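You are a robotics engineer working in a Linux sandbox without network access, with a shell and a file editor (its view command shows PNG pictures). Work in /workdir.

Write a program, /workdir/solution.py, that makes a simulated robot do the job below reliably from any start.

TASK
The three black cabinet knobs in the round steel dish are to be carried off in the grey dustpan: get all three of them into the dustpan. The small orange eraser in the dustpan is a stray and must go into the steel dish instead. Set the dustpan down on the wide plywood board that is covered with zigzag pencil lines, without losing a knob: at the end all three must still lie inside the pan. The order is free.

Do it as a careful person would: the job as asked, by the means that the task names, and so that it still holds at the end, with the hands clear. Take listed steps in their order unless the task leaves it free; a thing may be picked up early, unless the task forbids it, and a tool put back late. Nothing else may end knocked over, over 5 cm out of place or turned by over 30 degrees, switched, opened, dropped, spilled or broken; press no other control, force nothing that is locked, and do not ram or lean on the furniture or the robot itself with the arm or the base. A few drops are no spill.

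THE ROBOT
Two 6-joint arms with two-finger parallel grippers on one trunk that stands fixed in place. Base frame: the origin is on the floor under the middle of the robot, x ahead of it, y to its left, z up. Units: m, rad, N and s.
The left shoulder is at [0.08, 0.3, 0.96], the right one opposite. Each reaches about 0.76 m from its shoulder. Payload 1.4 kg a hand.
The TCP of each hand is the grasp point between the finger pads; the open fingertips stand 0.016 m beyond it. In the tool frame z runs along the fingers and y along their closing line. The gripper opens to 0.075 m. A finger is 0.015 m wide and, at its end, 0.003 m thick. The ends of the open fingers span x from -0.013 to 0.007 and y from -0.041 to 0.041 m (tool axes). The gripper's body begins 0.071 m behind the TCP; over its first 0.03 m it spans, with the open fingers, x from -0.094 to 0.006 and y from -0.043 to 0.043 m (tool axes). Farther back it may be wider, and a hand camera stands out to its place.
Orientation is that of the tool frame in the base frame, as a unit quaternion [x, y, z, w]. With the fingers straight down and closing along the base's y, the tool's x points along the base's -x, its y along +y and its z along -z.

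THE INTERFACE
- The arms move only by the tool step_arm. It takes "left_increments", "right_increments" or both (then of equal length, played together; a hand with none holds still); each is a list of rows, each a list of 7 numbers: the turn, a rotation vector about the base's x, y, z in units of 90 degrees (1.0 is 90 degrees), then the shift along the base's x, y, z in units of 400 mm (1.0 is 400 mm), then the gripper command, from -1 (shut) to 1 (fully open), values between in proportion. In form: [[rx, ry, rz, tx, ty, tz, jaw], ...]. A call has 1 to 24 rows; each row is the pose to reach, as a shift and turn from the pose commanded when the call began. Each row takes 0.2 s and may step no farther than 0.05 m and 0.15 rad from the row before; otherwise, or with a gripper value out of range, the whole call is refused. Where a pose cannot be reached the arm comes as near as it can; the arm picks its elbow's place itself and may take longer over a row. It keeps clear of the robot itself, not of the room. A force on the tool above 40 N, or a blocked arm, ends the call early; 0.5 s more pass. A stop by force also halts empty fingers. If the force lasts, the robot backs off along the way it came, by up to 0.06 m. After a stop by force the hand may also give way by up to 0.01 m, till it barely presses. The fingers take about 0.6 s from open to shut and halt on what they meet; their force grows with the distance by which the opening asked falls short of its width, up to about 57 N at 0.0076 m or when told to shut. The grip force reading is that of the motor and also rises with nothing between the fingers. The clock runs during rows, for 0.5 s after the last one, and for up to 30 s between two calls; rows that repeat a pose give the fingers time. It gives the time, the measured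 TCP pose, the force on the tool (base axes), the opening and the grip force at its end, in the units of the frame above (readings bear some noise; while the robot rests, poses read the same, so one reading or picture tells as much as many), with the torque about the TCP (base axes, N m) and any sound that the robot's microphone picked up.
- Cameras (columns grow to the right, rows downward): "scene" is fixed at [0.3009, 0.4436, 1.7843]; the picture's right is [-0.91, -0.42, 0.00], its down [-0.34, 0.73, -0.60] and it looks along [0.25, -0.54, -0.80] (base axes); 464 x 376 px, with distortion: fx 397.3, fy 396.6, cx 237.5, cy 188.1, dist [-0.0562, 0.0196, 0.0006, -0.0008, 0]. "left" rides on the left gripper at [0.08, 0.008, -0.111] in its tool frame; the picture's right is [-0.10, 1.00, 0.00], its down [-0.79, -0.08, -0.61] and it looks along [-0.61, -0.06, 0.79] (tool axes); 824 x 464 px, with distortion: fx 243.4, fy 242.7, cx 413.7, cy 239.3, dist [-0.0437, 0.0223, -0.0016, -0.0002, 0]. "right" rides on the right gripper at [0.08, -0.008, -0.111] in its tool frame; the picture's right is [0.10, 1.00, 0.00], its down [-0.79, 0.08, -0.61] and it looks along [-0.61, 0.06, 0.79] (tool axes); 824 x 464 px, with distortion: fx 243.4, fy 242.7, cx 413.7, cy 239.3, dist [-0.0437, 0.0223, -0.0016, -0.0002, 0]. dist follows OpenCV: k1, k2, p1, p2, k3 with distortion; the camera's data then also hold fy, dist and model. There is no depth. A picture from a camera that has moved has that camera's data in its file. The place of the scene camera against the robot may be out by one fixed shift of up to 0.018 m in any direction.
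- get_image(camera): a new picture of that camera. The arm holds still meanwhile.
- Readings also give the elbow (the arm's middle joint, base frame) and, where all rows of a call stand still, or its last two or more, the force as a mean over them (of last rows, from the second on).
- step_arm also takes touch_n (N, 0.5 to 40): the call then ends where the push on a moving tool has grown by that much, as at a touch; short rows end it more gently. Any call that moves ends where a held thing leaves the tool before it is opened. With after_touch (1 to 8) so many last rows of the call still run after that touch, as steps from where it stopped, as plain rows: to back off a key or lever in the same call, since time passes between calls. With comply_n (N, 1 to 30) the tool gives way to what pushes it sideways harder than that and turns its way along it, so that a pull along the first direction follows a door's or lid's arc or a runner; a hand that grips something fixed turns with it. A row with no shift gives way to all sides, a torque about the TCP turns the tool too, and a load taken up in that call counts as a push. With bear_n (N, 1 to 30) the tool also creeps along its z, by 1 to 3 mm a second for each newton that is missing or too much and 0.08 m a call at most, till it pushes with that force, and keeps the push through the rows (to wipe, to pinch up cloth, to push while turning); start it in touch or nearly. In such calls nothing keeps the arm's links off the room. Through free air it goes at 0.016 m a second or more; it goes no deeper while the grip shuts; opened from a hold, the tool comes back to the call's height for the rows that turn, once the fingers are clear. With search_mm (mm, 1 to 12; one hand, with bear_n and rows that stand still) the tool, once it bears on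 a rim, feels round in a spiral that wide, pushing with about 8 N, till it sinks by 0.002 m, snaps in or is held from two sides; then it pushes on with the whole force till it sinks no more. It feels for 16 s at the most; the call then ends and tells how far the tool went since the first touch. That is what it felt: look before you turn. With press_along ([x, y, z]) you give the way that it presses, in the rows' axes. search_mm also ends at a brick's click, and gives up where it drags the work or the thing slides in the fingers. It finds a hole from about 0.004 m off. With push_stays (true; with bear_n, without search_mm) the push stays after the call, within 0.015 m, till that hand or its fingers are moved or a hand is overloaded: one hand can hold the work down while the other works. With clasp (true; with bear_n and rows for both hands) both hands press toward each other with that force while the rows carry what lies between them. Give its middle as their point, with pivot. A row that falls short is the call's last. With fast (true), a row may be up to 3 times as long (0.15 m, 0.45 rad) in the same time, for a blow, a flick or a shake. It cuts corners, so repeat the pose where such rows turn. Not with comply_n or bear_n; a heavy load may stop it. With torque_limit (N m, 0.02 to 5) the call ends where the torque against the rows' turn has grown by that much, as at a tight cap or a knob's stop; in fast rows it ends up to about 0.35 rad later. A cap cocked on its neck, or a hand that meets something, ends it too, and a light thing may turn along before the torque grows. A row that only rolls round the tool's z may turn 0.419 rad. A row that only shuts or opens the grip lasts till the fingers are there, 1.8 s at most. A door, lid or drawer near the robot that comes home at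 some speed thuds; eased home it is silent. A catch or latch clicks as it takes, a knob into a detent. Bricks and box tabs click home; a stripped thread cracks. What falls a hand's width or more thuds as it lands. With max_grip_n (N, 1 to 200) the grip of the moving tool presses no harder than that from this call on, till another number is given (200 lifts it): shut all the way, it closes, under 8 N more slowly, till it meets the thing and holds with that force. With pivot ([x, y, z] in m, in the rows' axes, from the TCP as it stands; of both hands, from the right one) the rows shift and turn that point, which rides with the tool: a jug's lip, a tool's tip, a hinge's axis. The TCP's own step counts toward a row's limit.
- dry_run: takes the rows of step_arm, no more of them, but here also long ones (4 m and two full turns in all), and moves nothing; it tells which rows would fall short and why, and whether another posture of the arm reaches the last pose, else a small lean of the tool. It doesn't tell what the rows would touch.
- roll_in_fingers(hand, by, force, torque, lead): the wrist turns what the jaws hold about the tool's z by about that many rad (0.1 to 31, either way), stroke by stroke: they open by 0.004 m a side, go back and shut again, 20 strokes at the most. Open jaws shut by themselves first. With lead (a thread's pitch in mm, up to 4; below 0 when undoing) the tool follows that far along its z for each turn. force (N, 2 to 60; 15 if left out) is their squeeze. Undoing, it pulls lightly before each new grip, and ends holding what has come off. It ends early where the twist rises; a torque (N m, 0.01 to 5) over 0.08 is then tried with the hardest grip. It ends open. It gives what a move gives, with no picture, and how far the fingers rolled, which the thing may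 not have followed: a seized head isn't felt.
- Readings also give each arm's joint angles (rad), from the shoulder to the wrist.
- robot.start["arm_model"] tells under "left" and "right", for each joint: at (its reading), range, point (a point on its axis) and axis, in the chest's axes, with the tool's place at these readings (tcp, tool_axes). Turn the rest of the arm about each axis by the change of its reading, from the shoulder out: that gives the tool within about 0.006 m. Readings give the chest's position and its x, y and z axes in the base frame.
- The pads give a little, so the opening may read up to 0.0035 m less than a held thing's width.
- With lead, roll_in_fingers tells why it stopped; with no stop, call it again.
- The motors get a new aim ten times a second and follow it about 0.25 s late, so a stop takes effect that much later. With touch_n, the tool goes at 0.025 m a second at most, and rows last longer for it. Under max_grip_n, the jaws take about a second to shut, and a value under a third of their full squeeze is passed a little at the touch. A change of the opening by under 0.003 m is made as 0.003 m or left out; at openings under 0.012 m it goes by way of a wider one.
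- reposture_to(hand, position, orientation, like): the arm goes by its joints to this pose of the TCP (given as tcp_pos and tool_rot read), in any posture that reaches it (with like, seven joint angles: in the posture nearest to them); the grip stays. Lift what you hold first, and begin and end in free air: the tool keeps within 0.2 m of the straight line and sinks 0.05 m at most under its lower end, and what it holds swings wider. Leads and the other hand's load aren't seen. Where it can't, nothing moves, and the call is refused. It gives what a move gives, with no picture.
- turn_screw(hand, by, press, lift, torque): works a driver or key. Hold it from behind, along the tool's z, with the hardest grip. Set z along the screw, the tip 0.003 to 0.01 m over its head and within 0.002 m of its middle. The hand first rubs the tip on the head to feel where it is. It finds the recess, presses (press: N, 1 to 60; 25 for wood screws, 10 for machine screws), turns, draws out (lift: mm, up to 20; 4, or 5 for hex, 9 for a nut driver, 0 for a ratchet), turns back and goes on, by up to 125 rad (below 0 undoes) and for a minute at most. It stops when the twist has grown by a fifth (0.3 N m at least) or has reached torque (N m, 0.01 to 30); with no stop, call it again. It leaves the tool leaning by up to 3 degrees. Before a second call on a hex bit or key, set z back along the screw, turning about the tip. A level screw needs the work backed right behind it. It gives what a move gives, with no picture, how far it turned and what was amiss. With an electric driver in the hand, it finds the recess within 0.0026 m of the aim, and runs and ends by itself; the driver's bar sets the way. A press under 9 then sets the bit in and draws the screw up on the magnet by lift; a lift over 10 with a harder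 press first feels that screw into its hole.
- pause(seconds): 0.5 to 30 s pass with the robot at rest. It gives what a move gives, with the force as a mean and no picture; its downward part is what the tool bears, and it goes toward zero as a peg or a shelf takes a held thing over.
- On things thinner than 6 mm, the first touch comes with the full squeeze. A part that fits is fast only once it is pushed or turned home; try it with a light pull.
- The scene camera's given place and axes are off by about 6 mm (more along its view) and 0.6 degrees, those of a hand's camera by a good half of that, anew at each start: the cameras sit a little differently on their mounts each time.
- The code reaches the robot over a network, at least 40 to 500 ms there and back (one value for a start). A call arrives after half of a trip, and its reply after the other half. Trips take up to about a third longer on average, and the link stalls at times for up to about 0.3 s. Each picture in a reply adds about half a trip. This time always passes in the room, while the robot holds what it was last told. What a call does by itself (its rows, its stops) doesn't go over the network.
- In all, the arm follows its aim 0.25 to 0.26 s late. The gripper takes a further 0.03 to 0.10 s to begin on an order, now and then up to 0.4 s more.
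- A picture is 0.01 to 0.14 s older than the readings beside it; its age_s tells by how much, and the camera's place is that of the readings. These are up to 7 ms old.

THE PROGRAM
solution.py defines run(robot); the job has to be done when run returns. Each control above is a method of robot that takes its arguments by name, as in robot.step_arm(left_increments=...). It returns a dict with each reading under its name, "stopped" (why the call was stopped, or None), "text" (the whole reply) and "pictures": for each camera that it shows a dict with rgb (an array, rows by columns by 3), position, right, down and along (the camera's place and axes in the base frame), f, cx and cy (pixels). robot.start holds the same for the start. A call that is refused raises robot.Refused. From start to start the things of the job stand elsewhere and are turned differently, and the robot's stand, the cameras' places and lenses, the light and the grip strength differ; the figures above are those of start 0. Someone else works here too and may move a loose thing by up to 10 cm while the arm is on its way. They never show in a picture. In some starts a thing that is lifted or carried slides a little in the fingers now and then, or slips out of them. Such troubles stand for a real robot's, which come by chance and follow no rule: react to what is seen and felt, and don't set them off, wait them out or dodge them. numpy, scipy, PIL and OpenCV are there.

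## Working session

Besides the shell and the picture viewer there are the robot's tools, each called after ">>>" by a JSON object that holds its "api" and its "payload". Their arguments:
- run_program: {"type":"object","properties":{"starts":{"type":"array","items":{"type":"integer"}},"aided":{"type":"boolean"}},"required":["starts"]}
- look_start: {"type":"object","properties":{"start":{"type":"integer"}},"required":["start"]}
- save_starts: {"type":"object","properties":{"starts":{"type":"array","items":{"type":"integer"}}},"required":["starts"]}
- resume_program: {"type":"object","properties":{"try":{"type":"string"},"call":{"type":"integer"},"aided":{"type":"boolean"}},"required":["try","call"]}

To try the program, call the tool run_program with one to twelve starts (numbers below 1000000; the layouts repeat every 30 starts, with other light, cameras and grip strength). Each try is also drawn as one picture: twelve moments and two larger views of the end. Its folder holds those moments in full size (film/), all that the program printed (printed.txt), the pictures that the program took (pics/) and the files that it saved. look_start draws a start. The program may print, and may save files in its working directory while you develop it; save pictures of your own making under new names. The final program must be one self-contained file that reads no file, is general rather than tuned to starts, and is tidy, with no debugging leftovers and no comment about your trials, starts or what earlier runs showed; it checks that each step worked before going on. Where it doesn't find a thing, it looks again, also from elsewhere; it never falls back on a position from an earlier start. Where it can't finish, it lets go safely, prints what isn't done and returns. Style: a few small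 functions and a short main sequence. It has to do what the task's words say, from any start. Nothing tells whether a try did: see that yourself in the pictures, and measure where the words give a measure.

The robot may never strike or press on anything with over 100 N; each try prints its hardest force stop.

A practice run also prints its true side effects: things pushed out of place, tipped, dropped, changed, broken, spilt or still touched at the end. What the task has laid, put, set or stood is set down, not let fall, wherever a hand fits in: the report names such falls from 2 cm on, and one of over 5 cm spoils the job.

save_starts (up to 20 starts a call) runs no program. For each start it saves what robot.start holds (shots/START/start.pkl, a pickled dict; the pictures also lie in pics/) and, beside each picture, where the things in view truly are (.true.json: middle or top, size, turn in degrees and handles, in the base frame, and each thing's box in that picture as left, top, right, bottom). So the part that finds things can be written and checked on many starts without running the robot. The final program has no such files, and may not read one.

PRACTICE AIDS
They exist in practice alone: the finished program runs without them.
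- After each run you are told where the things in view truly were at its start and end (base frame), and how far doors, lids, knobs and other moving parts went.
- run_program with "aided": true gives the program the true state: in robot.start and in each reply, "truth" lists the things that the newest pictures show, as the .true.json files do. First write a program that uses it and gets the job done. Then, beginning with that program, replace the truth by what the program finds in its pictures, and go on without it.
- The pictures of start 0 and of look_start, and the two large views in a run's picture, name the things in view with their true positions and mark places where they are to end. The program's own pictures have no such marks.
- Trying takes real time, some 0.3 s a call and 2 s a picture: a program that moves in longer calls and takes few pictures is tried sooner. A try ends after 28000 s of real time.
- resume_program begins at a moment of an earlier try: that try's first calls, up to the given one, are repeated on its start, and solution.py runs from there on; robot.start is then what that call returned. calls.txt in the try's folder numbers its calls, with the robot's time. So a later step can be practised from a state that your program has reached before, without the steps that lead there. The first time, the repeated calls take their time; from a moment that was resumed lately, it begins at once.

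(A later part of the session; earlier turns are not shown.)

View /workdir/runs/008_start9/film.png

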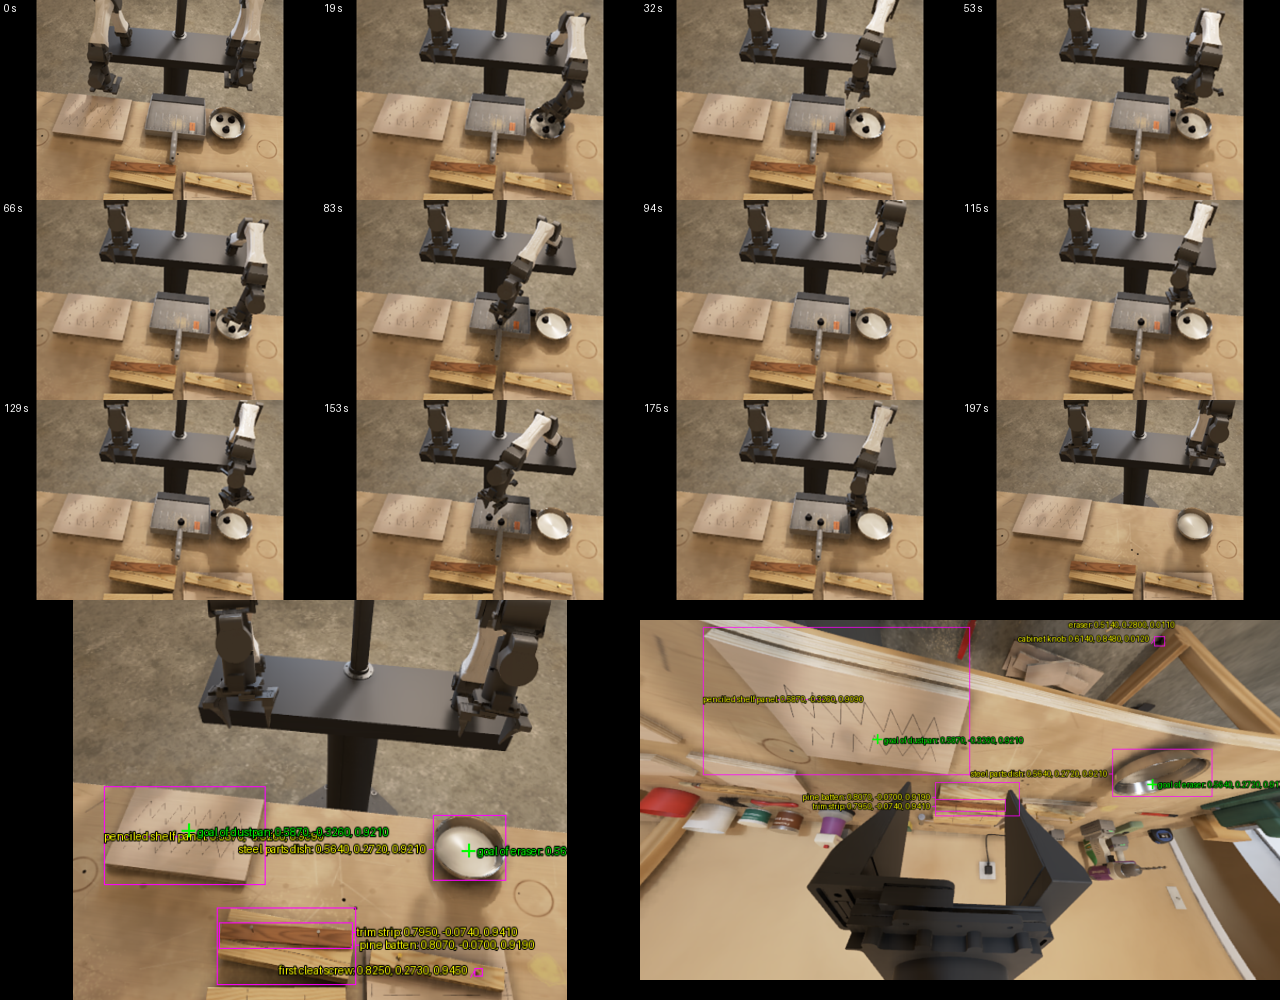

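```bash
cd /workdir; cat -n dev/final.py | sed -n 1,420p
```

```text
     1	"""Puts the knobs into the dustpan and the eraser into the dish, then sets the dustpan on the pencilled board.
     2	
     3	The left arm sorts the small parts; the right arm carries the pan by its side wall. Each arm sees through its
     4	own hand camera: fitting the outlines of pan, dish and board gives their poses and the arm's own error.
     5	A pose is (x, y, z, turn about x, turn about y, yaw); a place is (x, y, z, yaw).
     6	"""
     7	from collections import namedtuple
     8	
     9	import cv2
    10	import numpy as np
    11	from scipy.spatial.distance import cdist
    12	from scipy.spatial.transform import Rotation as Rot
    13	
    14	BENCH = 0.9
    15	UP = np.array([0, 0, 1.0])
    16	TIP = np.array([0, 0, 0.012])
    17	OPEN = 0.075
    18	REACH = 0.492
    19	ROW = {'pan': 1, 'dish': 2, 'board': 3}
    20	FLOOR = {'board': 0.018, 'dish': 0.014, 'pan': 0.0035}
    21	HOME = {'knob': 'pan', 'eraser': 'dish'}
    22	WALL_GRIP = np.array([0.02, -0.12, 0.028])
    23	LOOKOUTS = {'left': [(.44, .22, 1.09, -.14), (.47, .1, 1.06, -.3), (.46, .33, 1.07, -.3), (.4, .2, 1.13, 0)],
    24	            'right': [(.44, -.2, 1.09, .14), (.45, -.36, 1.09, 0), (.47, -.1, 1.06, .3), (.4, -.28, 1.13, -.15)]}
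    25	RANDOM = np.random.default_rng(0)
    26	
    27	Part = namedtuple('Part', 'name place score')
    28	Grip = namedtuple('Grip', 'slant aside opening')
    29	Load = namedtuple('Load', 'name height tilt origin')
    30	
    31	
    32	class Unfinished(Exception):
    33	    pass
    34	
    35	
    36	# ---------------------------------------------------------------- shapes
    37	
    38	def grid(*axes):
    39	    return np.stack(np.meshgrid(*axes, indexing='ij'), -1).reshape(-1, len(axes))
    40	
    41	
    42	def circle(radius, z, n):
    43	    angles = np.arange(n) * 2 * np.pi / n
    44	    return np.c_[radius * np.cos(angles), radius * np.sin(angles), np.full(n, z)]
    45	
    46	
    47	def arc(radius, z):
    48	    return circle(radius, z, 36)[np.arange(-7, 8)]
    49	
    50	
    51	def box(x, y, z):
    52	    return [(x, y, z), (-x, y, z), (-x, -y, z), (x, -y, z)]
    53	
    54	
    55	def along(corners, n):
    56	    """n points on each side of a chain of corners."""
    57	    return np.concatenate([np.linspace(a, b, n + 2)[1:-1] for a, b in zip(corners, corners[1:])])
    58	
    59	
    60	def rim(x, y, z, n):
    61	    return along(box(x, y, z) + [(x, y, z)], n)
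    62	
    63	
    64	def pan_rim(x, y, n):
    65	    half = [(-.07, y, .016), (.03, y, .047), (x, y, .047)]
    66	    return along(half + [(x, 0, .047)] + [(a, -b, c) for a, b, c in half[::-1]], n)
    67	
    68	
    69	def mirrored(rows):
    70	    return rows + [np.multiply(row, [1, -1, 1]) for row in rows]
    71	
    72	
    73	def loop(points, facing=0):
    74	    return [(a, b, facing * np.cross(np.subtract(b, a), UP)) for a, b in zip(points, np.roll(points, -1, 0))]
    75	
    76	
    77	def wire(segments, gap=0.008):
    78	    """An outline: rows of (point, direction, side from which it shows) along the segments."""
    79	    rows = []
    80	    for a, b, side in segments:
    81	        run = np.subtract(b, a)
    82	        length = np.linalg.norm(run)
    83	        n = max(1, round(length / gap))
    84	        rows += [[a + run * (k + 0.5) / n, run / length, side] for k in range(n)]
    85	    return np.array(rows, float)
    86	
    87	
    88	def finger(opening, side):
    89	    """The outline of one finger in the tool frame."""
    90	    y = opening / 2
    91	    outer = [(.005, y + .003, .011), (.005, y + .006, -.006), (.005, y + .0205, -.043)]
    92	    inner = [(.003, y, .0163), (-.006, y, .0168), (-.028, y, -.013)]
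    93	    return wire([(*np.multiply(line[k:k + 2], [1, side, 1]), ANY) for line in (outer, inner) for k in (0, 1)], 0.003)
    94	
    95	
    96	def fingers(opening):
    97	    return np.concatenate([finger(opening, 1), finger(opening, -1)])
    98	
    99	
   100	ANY = (0, 0, 0)
   101	CAMERA_CASE = grid([.1], np.linspace(-.03, .03, 9), [-.1, -.115, -.13])
   102	OUTLINES = {
   103	    'pan': wire(mirrored([
   104	        ((-.1335, 0, .001), (-.1335, .121, .001), ANY), ((-.094, 0, .0158), (-.094, .119, .0158), ANY),
   105	        ((.083, 0, .0473), (.083, .121, .0473), ANY), ((.08, 0, .003), (.08, .119, .003), (-1, 0, 0)),
   106	        ((-.0843, .121, .0119), (.03, .121, .0473), ANY), ((.03, .121, .0473), (.083, .121, .0473), ANY),
   107	        ((0, .119, .003), (.08, .119, .003), (0, -1, -.15)), ((.08, .119, .003), (.08, .119, .047), (-.05, -1, 0))])),
   108	    'dish': wire(loop(circle(.0735, .041, 48))),
   109	    'board': wire(loop(box(.15, .1, .018)) + loop(box(.15, .1, 0), 1), 0.012),
   110	}
   111	# The tops of things that the fingers must keep off; walls are made thick on their outer side.
   112	BODIES = {
   113	    'pan': np.concatenate([pan_rim(.08 + out, .119 + out, 30) for out in (0, .005, .01, .015)]),
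   114	    'dish': np.concatenate([circle(r, min(.042, 2 * r - .104), 90) for r in np.arange(.061, .09, .004)]),
   115	    'knob': np.r_[circle(.015, .009, 24), circle(.009, .025, 14), circle(.003, .025, 4)],
   116	    'eraser': grid(np.linspace(-.038, .038, 17), np.linspace(-.011, .011, 5), [.012]),
   117	}
   118	# A cue is (map, points, other points, step): the map is higher by about that step at the first points.
   119	CUES = {
   120	    'pan': [('pale', pan_rim(.065, .105, 3), pan_rim(.11, .138, 3), .3),
   121	            ('dark', along([(-.112, -.12, .008), (-.112, .12, .008)], 8),
   122	             along([(-.07, -.12, .003), (-.07, .12, .003)], 8), .3)],
   123	    'dish': [('pale', arc(.069, .028), arc(.095, .041), .2), ('pale', arc(.069, .028), arc(.05, .014), .2),
   124	             ('lined', circle(.072, .041, 24), circle(.09, .041, 24), .04)],
   125	    'board': [('pale', rim(.138, .088, .018, 7), rim(.17, .12, .009, 7), .08),
   126	              ('lined', grid(np.linspace(-.11, .11, 9), [-.035, .035], [.018]),
   127	               grid(np.linspace(-.11, .11, 9), [-.082, .082], [.018]), .015)],
   128	    'knob': [('dark', *np.array(mirrored([
   129	        ((-.015, .003, .006), (-.0215, .005, .001)), ((-.012, .009, .006), (-.0165, .0135, .002)),
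   130	        ((-.007, .012, .006), (-.009, .018, .004)), ((-.003, .0125, .006), (-.003, .019, .006)),
   131	        ((-.003, .005, .025), (-.003, .012, .025)), ((.002, .002, .025), (.009, .004, .027))])).swapaxes(0, 1), .9)],
   132	    'eraser': [('orange', rim(.016, .008, .01, 4), rim(.029, .018, .009, 4), .35)],
   133	}
   134	YAWS = {'pan': np.arange(-.75, .8, .15), 'dish': [0], 'board': np.arange(0, np.pi, .13),
   135	        'knob': [0], 'eraser': np.arange(-1.55, 1.55, .1)}
   136	
   137	
   138	def rotation(pose):
   139	    return Rot.from_rotvec([pose[3], pose[4], 0]) * Rot.from_rotvec([0, 0, pose[5]])
   140	
   141	
   142	def at(pose, points):
   143	    return pose[:3] + rotation(pose).apply(points)
   144	
   145	
   146	def local(pose, points):
   147	    return (points[..., :3] - pose[:3]) @ rotation(pose).as_matrix()
   148	
   149	
   150	def placed(outline, pose):
   151	    world = outline @ rotation(pose).as_matrix().T
   152	    world[:, 0] += pose[:3]
   153	    return world
   154	
   155	
   156	def spread(points, places):
   157	    """The points of a shape at each of many places."""
   158	    c, s = np.cos(places[:, 3:]), np.sin(places[:, 3:])
   159	    x, y, z = points.T
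   160	    return np.stack([c * x - s * y, s * x + c * y, z + 0 * c], -1) + places[:, None, :3]
   161	
   162	
   163	# ---------------------------------------------------------------- seeing
   164	
   165	def sample(image, uv):
   166	    flat = uv.reshape(-1, uv.shape[-2], 2).astype(np.float32)
   167	    chunks = [cv2.remap(image, flat[k:k + 30000], None, cv2.INTER_LINEAR, borderMode=cv2.BORDER_REPLICATE)
   168	              for k in range(0, len(flat), 30000)]
   169	    return np.concatenate(chunks).reshape(uv.shape[:-1] + image.shape[2:])
   170	
   171	
   172	class View:
   173	    """A hand camera's picture, with a camera pose that can be corrected."""
   174	
   175	    def __init__(self, picture):
   176	        self.picture = picture
   177	        self.log = np.log(cv2.GaussianBlur(picture['rgb'].astype(np.float32), (0, 0), 0.7) + 15)
   178	        self.clear = np.zeros(self.log.shape[:2], np.float32)
   179	        self.clear[3:290, 3:-3] = 1
   180	        red, green, blue = np.moveaxis(self.log, 2, 0)
   181	        grey = self.log.mean(2)
   182	        lines = np.minimum(cv2.morphologyEx(grey, cv2.MORPH_BLACKHAT, np.ones((5, 5))), 0.15)
   183	        self.maps = {'dark': -grey, 'pale': cv2.GaussianBlur(blue - red, (0, 0), 1.2),
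   184	                     'lined': cv2.GaussianBlur(lines, (0, 0), 2), 'orange': np.minimum(red - green, green - blue)}
   185	        self.aim(np.zeros(6))
   186	
   187	    def aim(self, error):
   188	        p = self.picture
   189	        self.eye = p['position'] + error[:3]
   190	        self.axes = rotation(error).as_matrix() @ np.array([p['right'], p['down'], p['along']]).T
   191	
   192	    def project(self, points):
   193	        p = self.picture
   194	        c = (points - self.eye) @ self.axes
   195	        depth = np.maximum(c[..., 2], 1e-4)
   196	        x, y = c[..., 0] / depth, c[..., 1] / depth
   197	        k1, k2, p1, p2, k3 = p['dist']
   198	        r = np.minimum(x * x + y * y, 5)
   199	        gain = 1 + r * (k1 + r * (k2 + r * k3))
   200	        return np.stack([p['f'] * (x * gain + 2 * p1 * x * y + p2 * (r + 2 * x * x)) + p['cx'],
   201	                         p['fy'] * (y * gain + 2 * p2 * x * y + p1 * (r + 2 * y * y)) + p['cy']], -1)
   202	
   203	    def hide(self, points):
   204	        hull = cv2.convexHull(np.clip(self.project(points), -2000, 2000).astype(np.int32))
   205	        cv2.fillConvexPoly(self.clear, hull, 0)
   206	        cv2.polylines(self.clear, [hull], True, 0, 6)
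   207	
   208	    def trace(self, outline):
   209	        """The pixels of a placed outline, its normals there, and which of its points can be seen."""
   210	        points = outline[:, 0]
   211	        uv = self.project(points)
   212	        run = self.project(points + 1e-3 * outline[:, 1]) - uv
   213	        normal = run[:, ::-1] * [1, -1] / (np.linalg.norm(run, axis=1, keepdims=True) + 1e-9)
   214	        facing = ((self.eye - points) * outline[:, 2]).sum(1) >= 0
   215	        return uv, normal, facing & (sample(self.clear, uv) > 0.9)
   216	
   217	    def contrast(self, uv, across, ahead):
   218	        jump = sum(sample(self.log, uv + across + k * ahead) - sample(self.log, uv - across + k * ahead)
   219	                   for k in (-1.5, 0, 1.5)) / 3
   220	        return jump.mean(2) ** 2 + (2.5 * (jump[..., 0] - jump[..., 2])) ** 2
   221	
   222	    def edges(self, outline, reach):
   223	        """For each point of a placed outline the best edge within reach, with a weight."""
   224	        uv, normal, seen = self.trace(outline)
   225	        span = np.maximum(2, reach * self.picture['f'] / np.linalg.norm(outline[:, 0] - self.eye, axis=1))
   226	        steps = np.linspace(-1, 1, 2 * int(np.median(span) * 2) + 1)
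   227	        across, ahead = normal[:, None], normal[:, None, ::-1] * [1, -1]
   228	        tried = uv[:, None] + (span[:, None] * steps)[..., None] * across
   229	        sharp, rough = self.contrast(tried, across, ahead), self.contrast(tried, ahead, across)
   230	        weight = np.maximum(sharp - rough, 0) / (sharp + 0.05 ** 2) * (sample(self.clear, tried) > 0.9)
   231	        best = np.arange(len(uv)), (sharp ** 0.15 * weight * (1 - 0.4 * steps ** 2)).argmax(1)
   232	        return tried[best], normal, seen * weight[best], seen, span
   233	
   234	    def likeness(self, name, places):
   235	        """How well a thing at each of many places agrees with its cues, up to 1."""
   236	        total = 0
   237	        for kind, these, those, step in CUES[name]:
   238	            image = np.where(self.clear > 0, self.maps[kind], np.nan)
   239	            high, low = (sample(image, self.project(spread(points, places))) for points in (these, those))
   240	            total += np.nan_to_num(np.clip((high - low) / step, -0.5, 1)).mean(1)
   241	        return total / len(CUES[name])
   242	
   243	
   244	def fit(view, outlines, prior, cov, reaches, guess):
   245	    """Adjusts the camera's error (row 0) and the poses (further rows) until the outlines lie on edges.
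   246	
   247	    Returns the new rows, their covariance and, for each outline, the share of it that found an edge.
   248	    """
   249	    state, stiffness = guess.copy(), np.linalg.inv(cov)
   250	    for reach in reaches:
   251	        view.aim(state[0])
   252	        found = {k: view.edges(placed(outline, state[k]), reach) for k, outline in outlines.items()}
   253	        for _ in range(3):
   254	            view.aim(state[0])
   255	            info, pull, quality = stiffness.copy(), stiffness @ (prior - state).ravel(), {}
   256	            for k, (edge, normal, weight, seen, span) in found.items():
   257	                points = at(state[k], outlines[k][:, 0])
   258	                uv = view.project(points)
   259	                miss = ((edge - uv) * normal).sum(1)
   260	                slope = ((view.project(points + 1e-4 * np.eye(3)[:, None]) - uv) * normal).sum(2).T / 1e-4
   261	                rows = np.zeros((len(uv), *state.shape))
   262	                rows[:, 0] = -np.c_[slope, np.cross(points - view.eye, slope)]
   263	                rows[:, k] = np.c_[slope, np.cross(points - state[k, :3], slope)]
   264	                rows = rows.reshape(len(uv), -1)
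   265	                trust = weight / (1 + (2.5 * miss / span) ** 2) ** 2 / 4
   266	                info += rows.T @ (rows * trust[:, None])
   267	                pull += rows.T @ (trust * miss)
   268	                quality[k] = (weight * (abs(miss) < 0.7 * span)).sum() / max(1, seen.sum())
   269	            state += np.linalg.solve(info, pull).reshape(state.shape)
   270	    view.aim(state[0])
   271	    return state, np.linalg.inv(info), quality
   272	
   273	
   274	def peaks(places, scores, count, turn=0.0):
   275	    """The indices of the best places that lie well apart."""
   276	    best, scores = [], scores.copy()
   277	    for _ in range(count):
   278	        best.append(scores.argmax())
   279	        gap = (places - places[best[-1]]) * [1, 1, 0, turn]
   280	        scores[np.linalg.norm(gap, axis=1) < 0.024] = -9
   281	    return best
   282	
   283	
   284	class Tracker:
   285	    """A Kalman filter over one hand camera's error and the poses of pan, dish and board."""
   286	
   287	    def __init__(self):
   288	        self.state = np.zeros((4, 6))
   289	        self.cov = np.diag(np.tile([.006, .006, .006, .05, .05, .05], 4) ** 2)
   290	        self.known, self.seen = set(), set()
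   291	        self.last = None
   292	        self.pan_lifted = self.pan_held = False
   293	
   294	    def __getitem__(self, name):
   295	        return self.state[ROW[name]]
   296	
   297	    def loosened(self, name, pose, shift):
   298	        """State and covariance with one thing started afresh near a pose."""
   299	        state, cov, rows = self.state.copy(), self.cov.copy(), slice(6 * ROW[name], 6 * ROW[name] + 6)
   300	        height, tilt = (.012, .04) if name == 'pan' and self.pan_lifted else (1e-4, 1e-4)
   301	        state[ROW[name]], cov[rows], cov[:, rows] = pose, 0, 0
   302	        cov[rows, rows] = np.diag(np.square([shift, shift, height, tilt, tilt, 6 * shift]))
   303	        return state, cov
   304	
   305	    def in_sight(self, view, name, pose):
   306	        """The points of a thing's outline that the picture should show."""
   307	        outline = placed(OUTLINES[name], pose)
   308	        seen = view.trace(outline)[2]
   309	        if name == 'board' and 'pan' in self.known:
   310	            rays = view.eye + np.linspace(0.1, 1, 19)[:, None, None] * (outline[:, 0] - view.eye)
   311	            seen &= ~(abs(local(self['pan'], rays) - [-.025, 0, .022]) < [.112, .126, .028]).all(2).any(0)
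   312	        return OUTLINES[name][seen]
   313	
   314	    def drift(self, view):
   315	        """The camera's error grows less certain the more the hand has moved."""
   316	        now = np.r_[view.picture['position'], 0.6 * view.picture['along']]
   317	        travel, self.last = 0 if self.last is None else np.linalg.norm(now - self.last), now
   318	        noise = [.001 + .014 * travel] * 3 + [.005 + .07 * travel] * 3 + [.001, .001, 0, 0, 0, .004] * 3
   319	        self.cov += np.diag(np.square(noise))
   320	        view.aim(self.state[0])
   321	
   322	    def best_fit(self, view, outlines):
   323	        """Fits from one random guess after another, until the best result is a good one."""
   324	        best, top = None, -1
   325	        for k, guess in enumerate(RANDOM.multivariate_normal(self.state.ravel(), self.cov, 60).reshape(-1, 4, 6)):
   326	            reaches = [.02, .015, .01, .006, .004, .002, .002][2 * (k % 2):]
   327	            result = fit(view, outlines, self.state, self.cov, reaches, guess if k > 1 else self.state)
   328	            score = sum(quality * len(outlines[row]) for row, quality in result[2].items())
   329	            best, top = (result, score) if score > top else (best, top)
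   330	            if k >= 9 and min(best[2].values()) > 0.85:
   331	                break
   332	        return best
   333	
   334	    def follow(self, view):
   335	        """Takes in a new picture; afterwards `seen` names the things that are still where they were."""
   336	        self.drift(view)
   337	        names = sorted(self.known - ({'pan'} if self.pan_held else set()))
   338	        outlines = {ROW[name]: self.in_sight(view, name, self[name]) for name in names}
   339	        outlines = {row: outline for row, outline in outlines.items() if len(outline) >= 14}
   340	        while outlines:
   341	            state, cov, quality = self.best_fit(view, outlines)
   342	            worst = min(quality, key=quality.get)
   343	            if quality[worst] > 0.77:
   344	                self.state, self.cov = state, cov
   345	                break
   346	            del outlines[worst]
   347	        self.seen = {name for name in names if ROW[name] in outlines}
   348	        view.aim(self.state[0])
   349	
   350	    def candidates(self, view, name):
   351	        """Rough (camera error, pose) pairs for a thing from all over the bench."""
   352	        places = grid(np.arange(.42, .84, .012), view.eye[1] + np.arange(-.42, .42, .012), [BENCH], YAWS[name])
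   353	        tilts = [0] if self.known else [-.07, 0, .07]
   354	        for error in self.state[0] + grid([0], [0], [0], tilts, tilts, [0]):
   355	            view.aim(error)
   356	            for k in peaks(places, view.likeness(name, places), 8 if self.known else 2, 0.1):
   357	                for jitter in range(3 if name == 'board' else 1):
   358	                    x, y, z, yaw = places[k] + RANDOM.normal(0, [.006, .006, 0, .05]) * jitter
   359	                    yield error, np.array([x, y, z, 0, 0, yaw])
   360	
   361	    def search(self, view, name):
   362	        """Looks for a thing anew and takes the best fit if it is a good one."""
   363	        best, row = None, ROW[name]
   364	        for error, pose in self.candidates(view, name):
   365	            state, cov = self.loosened(name, pose, 0.05)
   366	            view.aim(error)
   367	            outline = self.in_sight(view, name, pose)
   368	            if len(outline) < 0.25 * len(OUTLINES[name]):
   369	                continue
   370	            state, cov, quality = fit(view, {row: outline}, state, cov, [.02, .015, .01, .006, .004, .002, .002],
   371	                                      np.r_[[error], state[1:]])
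   372	            likeness = view.likeness(name, state[None, row, [0, 1, 2, 5]])[0]
   373	            if quality[row] > 0.78 and likeness > 0.3 and (best is None or quality[row] + likeness / 2 > best[0]):
   374	                best = quality[row] + likeness / 2, state, cov
   375	        if best:
   376	            self.state, self.cov = best[1:]
   377	            self.known.add(name)
   378	            self.seen.add(name)
   379	        view.aim(self.state[0])
   380	
   381	    def holds(self, name, points):
   382	        """Whether points lie over the floor of pan or dish, or over the board."""
   383	        x, y, _ = local(self[name], points).T
   384	        inside = {'pan': (abs(x + .005) < .085) & (abs(y) < .119), 'dish': np.hypot(x, y) < .07,
   385	                  'board': (abs(x) < .15) & (abs(y) < .1)}
   386	        return inside[name] & (name in self.known)
   387	
   388	    def ground(self, places):
   389	        height = np.full(len(places), BENCH)
   390	        for name, floor in FLOOR.items():
   391	            height[self.holds(name, places)] = self[name][2] + floor
   392	        return height
   393	
   394	    def spot(self, view, name, centre, reach, step):
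   395	        """The likeliest places of a knob or the eraser within reach of a centre."""
   396	        steps = np.arange(-reach, reach + step / 2, step)
   397	        places = grid(centre[0] + steps, centre[1] + steps, [BENCH], YAWS[name])
   398	        places[:, 2] = self.ground(places)
   399	        if name == 'knob':
   400	            places[:, 3] = np.arctan2(places[:, 1] - view.eye[1], places[:, 0] - view.eye[0])
   401	        scores = view.likeness(name, places)
   402	        parts = []
   403	        for k in peaks(places, scores, 5):
   404	            weight = (scores - scores[k] + 0.08).clip(0, 0.08) * (abs(places - places[k]) < [.012, .012, 1, .6]).all(1)
   405	            parts.append(Part(name, np.average(places, 0, weight + 1e-12), scores[k]))
   406	        return parts
   407	
   408	    def refind(self, view, part):
   409	        """A part's exact place, or None if it is no longer about where it was."""
   410	        new = self.spot(view, part.name, part.place, 0.016, 0.001 if part.name == 'knob' else 0.002)[0]
   411	        return new if new.score > 0.55 and np.hypot(*(new.place - part.place)[:2]) < 0.013 else None
   412	
   413	    def parts(self, view, name):
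   414	        """All knobs, or erasers, that the picture shows; outside pan and dish they must be more distinct."""
   415	        rough = self.spot(view, name, (0.62, view.eye[1]), 0.3, 0.003 if name == 'knob' else 0.008)
   416	        found = [self.refind(view, part) for part in rough if part.score > 0.45]
   417	        return [part for part in found if part and
   418	                (part.score > 0.72 or self.holds('pan', part.place) or self.holds('dish', part.place))]
   419	
   420	
```

```bash
cd /workdir; cat -n dev/final.py | sed -n 420,900p
```

```text
   420	
   421	# ---------------------------------------------------------------- moving
   422	
   423	def turned(yaw, tilt):
   424	    """The tool's orientation with the fingers down, leaning forward by tilt in the direction yaw."""
   425	    return Rot.from_euler('ZY', [yaw, np.pi - tilt])
   426	
   427	
   428	def yaw_and_tilt(turn):
   429	    x, y, z = turn.apply(UP)
   430	    return np.arctan2(y, x), np.arccos(-z)
   431	
   432	
   433	class Arm:
   434	    """One arm, steered by where its fingertips truly are."""
   435	
   436	    def __init__(self, robot, hand):
   437	        self.robot, self.hand, self.reply = robot, hand, robot.start
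   438	        self.shoulder = np.array([0.06, 0.3 if hand == 'left' else -0.3])
   439	        self.tracker = Tracker()
   440	        self.opening, self.load = OPEN, None
   441	        tcp, turn = self.reading()
   442	        self.camera = turn.inv().apply(robot.start['pictures'][hand]['position'] - tcp)
   443	        self.finger_shift = np.zeros(3)
   444	
   445	    @property
   446	    def width(self):
   447	        return self.reply[self.hand + '_grip_width']
   448	
   449	    def reading(self):
   450	        return np.array(self.reply[self.hand + '_tcp_pos']), Rot.from_quat(self.reply[self.hand + '_tool_rot'])
   451	
   452	    def pose(self):
   453	        (tcp, read), error = self.reading(), self.tracker.state[0]
   454	        turn = rotation(error) * read
   455	        return tcp + read.apply(self.camera) + error[:3] + turn.apply(TIP + self.finger_shift - self.camera), turn
   456	
   457	    def reading_for(self, tip, turn):
   458	        error = self.tracker.state[0]
   459	        read = rotation(error).inv() * turn
   460	        return tip - turn.apply(TIP + self.finger_shift - self.camera) - error[:3] - read.apply(self.camera), read
   461	
   462	    def heading(self, point):
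   463	        return np.arctan2(*(point[:2] - self.shoulder)[::-1])
   464	
   465	    def stretch(self, tip, turn):
   466	        """The distance from shoulder to wrist at a pose."""
   467	        tcp, read = self.reading_for(tip, turn)
   468	        wrist, axis = tcp - read.apply([.0438, 0, .1664]), read.apply(UP)
   469	        out = wrist[:2] - self.shoulder
   470	        link = np.array([axis[:2] @ out / np.linalg.norm(out), axis[2]])
   471	        return np.linalg.norm([np.linalg.norm(out) - .02, wrist[2] - .96] - .074 * link / np.linalg.norm(link))
   472	
   473	    def lean(self, stops, least, most=0.77, reach=REACH):
   474	        """The orientation for the first (tip, yaw), tilted just enough to reach them all."""
   475	        for tilt in np.linspace(least, max(least, most), 16):
   476	            if all(self.stretch(tip, turned(yaw, tilt)) < reach for tip, yaw in stops):
   477	                break
   478	        return turned(stops[0][1], tilt)
   479	
   480	    def step(self, shift, spin, row=0.03, **options):
   481	        """Sends one call; False if it was stopped."""
   482	        n = int(np.clip(np.ceil(max(np.linalg.norm(shift) / row, np.linalg.norm(spin) / 0.1)), 1, 24))
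   483	        last = np.r_[spin / (np.pi / 2), shift / 0.4]
   484	        rows = [np.r_[last * k / n, 2 * self.opening / OPEN - 1].tolist() for k in range(1, n + 1)]
   485	        self.reply = self.robot.step_arm(**{self.hand + '_increments': rows}, **options)
   486	        return not self.reply['stopped']
   487	
   488	    def move(self, tip, turn, row=0.03):
   489	        (tcp, read), (now, facing) = self.reading_for(np.array(tip), turn), self.reading()
   490	        return self.step(tcp - now, (read * facing.inv()).as_rotvec(), row)
   491	
   492	    def travel(self, tip, turn, row=0.03):
   493	        """A move that keeps any small surplus of height, since the arm sags after a downward correction."""
   494	        surplus = self.pose()[0][2] - tip[2]
   495	        return self.move(tip + UP * (surplus if 0 < surplus < 0.03 else 0), turn, row)
   496	
   497	    def rise(self, height, turn=None, row=0.02):
   498	        tip, now = self.pose()
   499	        tip[2], (yaw, tilt) = height, yaw_and_tilt(now)
   500	        turn = self.lean([(tip, yaw)], tilt, 0.9, REACH + 0.005) if turn is None else turn
   501	        for _ in range(5):
   502	            if self.pose()[0][2] > height - 0.005 or not self.move(tip, turn, row):
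   503	                break
   504	
   505	    def lower(self, tip, turn, beyond=0.0, give=0.012):
   506	        """Goes down in ever shorter steps until the tip is there or borne; returns how far above it ended."""
   507	        allowed, lost = 0.045, 0
   508	        for _ in range(25):
   509	            gap = self.pose()[0][2] - tip[2]
   510	            down = np.clip(0.65 * gap, 0.004, 0.03)
   511	            if gap < 0.0015 - beyond or lost > allowed or not self.move(tip + UP * (gap - down), turn, 0.012):
   512	                break
   513	            sunk = gap + tip[2] - self.pose()[0][2]
   514	            allowed, lost = (give, 0) if sunk > 0.3 * down else (allowed, lost + down - sunk)
   515	        return self.pose()[0][2] - tip[2]
   516	
   517	    def grip(self, opening, force=200):
   518	        self.opening = opening
   519	        self.step(np.zeros(3), np.zeros(3), max_grip_n=force)
   520	        return self.width
   521	
   522	    def holding(self):
   523	        if self.load and self.width < (0.001 if self.load.name == 'pan' else 0.006):
   524	            print('The', self.load.name, 'slipped out of the fingers.')
   525	            self.load = None
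   526	        return self.load is not None
   527	
   528	    def release(self):
   529	        self.grip(min(OPEN, max(0.034, self.width + 0.015)))
   530	        self.load = None
   531	
   532	    def go_to_lookout(self, number):
   533	        x, y, z, yaw = LOOKOUTS[self.hand][number]
   534	        self.rise(self.clearance())
   535	        self.opening = 0 if self.holding() else OPEN
   536	        self.move((x, y, z), turned(yaw, 0.42))
   537	
   538	    def clearance(self):
   539	        """A height at which the hand and its load pass over the rims of pan and dish."""
   540	        return max(BENCH, self.tracker['pan'][2]) + 0.072
   541	
   542	    def picture(self):
   543	        return View(self.robot.get_image(camera=self.hand)['pictures'][self.hand])
   544	
   545	    def look(self):
   546	        view, (tcp, read) = self.picture(), self.reading()
   547	        for side in (1, -1):
   548	            view.hide(tcp + read.apply(finger(self.width, side)[:, 0] + self.finger_shift))
   549	        if self.load and self.load.name != 'pan':
   550	            view.hide(tcp + read.apply(TIP + self.finger_shift + grid([-.026, .026], [-.018, .018], [-.02, .024])))
   551	        self.tracker.follow(view)
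   552	        return view
   553	
   554	    def start(self):
   555	        """Lifts the hand over the bench and measures where the camera sees its fingers."""
   556	        tip, turn = self.pose()
   557	        self.move((min(tip[0], 0.38), tip[1], BENCH + 0.085), turn)
   558	        self.go_to_lookout(0)
   559	        tcp, read = self.reading()
   560	        prior = np.array([np.zeros(6), [*tcp, 0, 0, 0]])
   561	        cov = np.diag(np.square([1e-5] * 6 + [.004] * 3 + [1e-5] * 3))
   562	        outline = fingers(self.width) @ read.as_matrix().T
   563	        state, _, quality = fit(self.picture(), {1: outline}, prior, cov, [.008, .005, .003, .002, .001], prior)
   564	        if quality[1] > 0.6:
   565	            self.finger_shift = read.inv().apply(state[1, :3] - tcp)
   566	
   567	
   568	# ---------------------------------------------------------------- the job
   569	
   570	def merged(parts, counts):
   571	    """The best sightings, one for each thing and no more of a kind than there are."""
   572	    kept = []
   573	    for part in sorted(parts, key=lambda part: -part.score):
   574	        same = [other for other in kept if other.name == part.name]
   575	        if len(same) < counts[part.name] and all(np.hypot(*(part.place - o.place)[:2]) > 0.022 for o in same):
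   576	            kept.append(part)
   577	    return kept
   578	
   579	
   580	def survey(arm, things, counts):
   581	    """Looks from one lookout after another until the things and the counted parts are found."""
   582	    tracker, parts, found = arm.tracker, [], set()
   583	    counts = {name: count - (arm.holding() and arm.load.name == name) for name, count in counts.items()}
   584	    for number in range(len(LOOKOUTS[arm.hand])):
   585	        arm.go_to_lookout(number)
   586	        view = arm.look()
   587	        for name in things:
   588	            if name not in tracker.seen:
   589	                tracker.search(view, name)
   590	        found |= tracker.seen
   591	        if found >= set(things):
   592	            parts = merged(parts + [part for name in counts for part in tracker.parts(view, name)], counts)
   593	            if len(parts) == sum(counts.values()):
   594	                break
   595	    if not found >= set(things):
   596	        raise Unfinished('cannot find the ' + ' and the '.join(set(things) - found))
   597	    return parts
   598	
   599	
   600	def approach(arm, target, update):
   601	    """Comes near a (tip, turn) in stages and updates it from a picture at each; None if that fails."""
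   602	    up, back = 0.062, 0.025
   603	    for _ in range(5):
   604	        tip, turn = target
   605	        yaw = yaw_and_tilt(turn)[0]
   606	        stop = tip + [-back * np.cos(yaw), -back * np.sin(yaw), up]
   607	        arrived = (arm.travel if up > 0.05 else arm.move)(stop, turn, 0.02 if arm.load else 0.03)
   608	        target = update(arm.look()) if arrived else None
   609	        if target is None or up < 0.05 and np.hypot(*(target[0] - tip + stop - arm.pose()[0])[:2]) < 0.007:
   610	            break
   611	        up, back = 0.034, 0.006
   612	    return target
   613	
   614	
   615	def bodies(parts):
   616	    return [spread(BODIES[part.name], part.place[None])[0] for part in parts]
   617	
   618	
   619	def grasp(arm, part, grip):
   620	    """The (tip, turn) that takes a part with a grip that is slanted and set aside from the plain one."""
   621	    yaw = arm.heading(part.place)
   622	    if part.name == 'eraser':
   623	        yaw += (part.place[3] - yaw + np.pi / 2) % np.pi - np.pi / 2
   624	    yaw += grip.slant
   625	    tip = part.place[:3] + [-grip.aside * np.sin(yaw), grip.aside * np.cos(yaw), 0.007]
   626	    return tip, arm.lean([(tip + 0.02 * UP, yaw)], 0.5)
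   627	
   628	
   629	def choose_grip(arm, part, others, spice):
   630	    """The grip that leaves the fingers most room and stays in reach; spice varies it after a miss."""
   631	    tops = np.concatenate([at(arm.tracker[name], BODIES[name]) for name in ('pan', 'dish') if name in arm.tracker.known]
   632	                          + bodies(others))
   633	
   634	    def cost(grip):
   635	        tip, turn = grasp(arm, part, grip)
   636	        between = grid([0], np.linspace(-.5, .5, 15) * grip.opening, [.016])
   637	        hand = tip + turn.apply(np.r_[fingers(grip.opening)[:, 0], between, CAMERA_CASE] - TIP)
   638	        room = np.hypot(cdist(hand[:, :2], tops[:, :2]), np.maximum(0, hand[:, 2:] - tops[:, 2])).min(1)
   639	        crowding = np.exp(-(room / 0.005) ** 2 - (hand[:, 2] - tip[2]) / 0.04).sum()
   640	        awkward = (grip.slant / (0.8 if part.name == 'knob' else 0.25)) ** 2 + abs(grip.aside) / 0.005
   641	        return crowding + awkward + max(0, arm.stretch(tip, turn) - REACH) / 0.003 + spice * RANDOM.random()
   642	
   643	    if part.name == 'knob':
   644	        grips = [Grip(slant, aside, 0.044) for slant, aside in grid(np.linspace(-1.2, 1.2, 17), [0, -.003, .003])]
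   645	    else:
   646	        grips = [Grip(slant, aside, 0.037 + 0.03 * abs(slant))
   647	                 for slant, aside in grid(np.linspace(-.6, .6, 13), [0, -.0045, .0045])]
   648	    return min(grips, key=cost)
   649	
   650	
   651	def pick(arm, part, others, spice):
   652	    """Takes a knob or the eraser and lifts it; the arm's load tells whether that worked."""
   653	    grip = choose_grip(arm, part, others, spice)
   654	    arm.opening = grip.opening
   655	
   656	    def update(view):
   657	        new = arm.tracker.refind(view, part)
   658	        return new and grasp(arm, new, grip)
   659	
   660	    target = approach(arm, grasp(arm, part, grip), update)
   661	    if target and arm.lower(*target) < 0.008:
   662	        if 0.008 < arm.grip(0, 30) < 0.036:
   663	            tip, turn = arm.pose()
   664	            arm.load = Load(part.name, tip[2] - target[0][2] + 0.007, yaw_and_tilt(turn)[1], (tip, turn))
   665	        else:
   666	            arm.grip(grip.opening)
   667	    arm.rise(arm.clearance())
   668	
   669	
   670	def free_spot(arm, home, others):
   671	    """A point on the floor of pan or dish, in its own frame, that is clear of other parts and easy to reach."""
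   672	    spots = (grid(np.arange(-.04, .041, .01), np.arange(-.07, .071, .01), [FLOOR[home]]) if home == 'pan'
   673	             else grid([0], [0, -.025, .025], [FLOOR[home]]))
   674	    cloud = np.concatenate([[(9, 9, 9)]] + bodies(others))
   675	
   676	    def merit(spot):
   677	        point = at(arm.tracker[home], spot)
   678	        strain = max(0, arm.stretch(point + 0.03 * UP, turned(arm.heading(point), 0.66)) - REACH)
   679	        return min(cdist([point[:2]], cloud[:, :2]).min(), 0.037) - strain + 0.05 * spot[0] - 0.03 * abs(spot[1])
   680	
   681	    return max(spots, key=merit)
   682	
   683	
   684	def put(arm, others):
   685	    """Sets the load down in pan or dish; it stays in the hand if its place is not as expected."""
   686	    load, home = arm.load, HOME[arm.load.name]
   687	    spot = free_spot(arm, home, others)
   688	
   689	    def aim():
   690	        tip = at(arm.tracker[home], spot) + load.height * UP
   691	        return tip, arm.lean([(tip + 0.02 * UP, arm.heading(tip))], load.tilt)
   692	
   693	    target = approach(arm, aim(), lambda view: aim() if arm.holding() and home in arm.tracker.seen else None)
   694	    if target and arm.lower(*target, beyond=0.005) < 0.012:
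   695	        arm.release()
   696	
   697	
   698	def sort_parts(arm, things, counts):
   699	    """Brings every part within reach to where it belongs; returns those last seen there."""
   700	    misses = 0
   701	    for _ in range(14):
   702	        parts = survey(arm, things, counts)
   703	        settled = [part for part in parts if arm.tracker.holds(HOME[part.name], part.place)]
   704	        if not arm.holding():
   705	            astray = [part for part in parts if not arm.tracker.holds(HOME[part.name], part.place)
   706	                      and arm.stretch(*grasp(arm, part, Grip(0, 0, OPEN))) < REACH + 0.025]
   707	            if not astray:
   708	                return settled
   709	            part = min(astray, key=lambda part: (part.name != 'knob', part.place[0] + 0.1 * misses * RANDOM.random()))
   710	            parts = [other for other in parts if other is not part]
   711	            pick(arm, part, parts, min(misses, 3))
   712	        misses = 0 if arm.holding() else misses + 1
   713	        if arm.holding():
   714	            put(arm, parts)
   715	    raise Unfinished('the small parts are not all in their places')
   716	
   717	
   718	def pan_goal(tracker):
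   719	    """The pan's pose on the board, turned a little so that the gripped wall comes nearer to the arm."""
   720	    return np.array([*tracker['board'][:3] + [-0.02, 0, FLOOR['board']], 0, 0, -0.3])
   721	
   722	
   723	def take_pan(arm):
   724	    """Pinches the pan's right wall; the arm's load tells whether that worked."""
   725	    tracker = arm.tracker
   726	
   727	    def aim():
   728	        stops = [(at(pose, WALL_GRIP) * [1, 1, 0] + (BENCH + 0.08) * UP, pose[5])
   729	                 for pose in (tracker['pan'], pan_goal(tracker))]
   730	        return at(tracker['pan'], WALL_GRIP), arm.lean(stops, 0.52, 0.9, REACH + 0.008)
   731	
   732	    arm.opening = 0.034
   733	    target = approach(arm, aim(), lambda view: aim() if 'pan' in tracker.seen else None)
   734	    if target and arm.lower(*target) < 0.008:
   735	        if 0.001 < arm.grip(0) < 0.008:
   736	            arm.load = Load('pan', WALL_GRIP[2], yaw_and_tilt(target[1])[1], arm.pose())
   737	        else:
   738	            arm.release()
   739	
   740	
   741	def carry_pan(arm):
   742	    """Carries the held pan low and level to the board and lowers it until the board bears it."""
   743	    tracker, (tip, turn) = arm.tracker, arm.pose()
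   744	    start = tracker['pan'] * [1, 1, 1, 0, 0, 1]
   745	    held_at, level = local(tracker['pan'], tip), Rot.from_rotvec([0.035, -0.017, 0])
   746	    held_turn = rotation(tracker['pan']).inv() * turn
   747	    tracker.pan_lifted = tracker.pan_held = True
   748	    for share in np.linspace(0, 1, 7):
   749	        way = pan_goal(tracker) - start
   750	        pose = start + way * [share ** 3 if way[0] > 0 else share, share, 0, 0, 0, share]
   751	        pose[2] = BENCH + 0.044
   752	        if share == 0:
   753	            arm.rise(at(pose, held_at)[2], rotation(pose) * level * held_turn, 0.008)
   754	        elif not arm.travel(at(pose, held_at), rotation(pose) * level * held_turn, 0.012):
   755	            break
   756	        tracker['pan'][:] = pose
   757	        if not arm.holding():
   758	            break
   759	        arm.look()
   760	    pose[2] = pan_goal(tracker)[2]
   761	    if arm.holding():
   762	        pose[2] += arm.lower(at(pose, held_at), rotation(pose) * held_turn, beyond=0.03, give=0.022)
   763	    arm.release()
   764	    tracker.pan_held = False
   765	    tracker.state, tracker.cov = tracker.loosened('pan', pose, 0.008)
   766	
   767	
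   768	def pan_on_board(tracker):
   769	    gap = tracker['pan'] - pan_goal(tracker)
   770	    return np.hypot(*gap[:2]) < 0.04 and abs(gap[2]) < 0.009 and np.hypot(*gap[3:5]) < 0.05
   771	
   772	
   773	def deliver_pan(arm):
   774	    """Carries the pan until it is seen to lie flat on the board; returns the knobs seen in it."""
   775	    for _ in range(6):
   776	        survey(arm, ['pan', 'board'], {})
   777	        take_pan(arm)
   778	        if arm.holding():
   779	            carry_pan(arm)
   780	            knobs = sort_parts(arm, ['pan'], {'knob': 3})
   781	            if pan_on_board(arm.tracker):
   782	                return knobs
   783	    raise Unfinished('the dustpan does not lie on the board')
   784	
   785	
   786	def let_go(arm):
   787	    """Puts back whatever the hand still holds and lifts the hand clear."""
   788	    if arm.holding():
   789	        tip, turn = arm.load.origin
   790	        arm.travel(np.r_[tip[:2], arm.clearance()], turn, 0.012)
   791	        arm.lower(tip, turn, beyond=0.005)
   792	        arm.release()
   793	    if arm.pose()[0][2] < BENCH + 0.15:
   794	        arm.go_to_lookout(0)
   795	
   796	
   797	def run(robot):
   798	    left, right = Arm(robot, 'left'), Arm(robot, 'right')
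   799	    try:
   800	        left.start()
   801	        right.start()
   802	        parts = sort_parts(left, ['pan', 'dish'], {'knob': 3, 'eraser': 1})
   803	        left.move((0.42, 0.36, 1.09), turned(0, 0.42))
   804	        knobs = deliver_pan(right)
   805	        if not any(part.name == 'eraser' for part in parts):
   806	            print('Not done: the eraser was not seen in the dish.')
   807	        if len(knobs) < 3:
   808	            print(f'Not done: only {len(knobs)} of the 3 knobs were seen in the dustpan.')
   809	    except (Unfinished, robot.Refused) as reason:
   810	        print('Not done:', reason)
   811	        let_go(left)
   812	        let_go(right)
```

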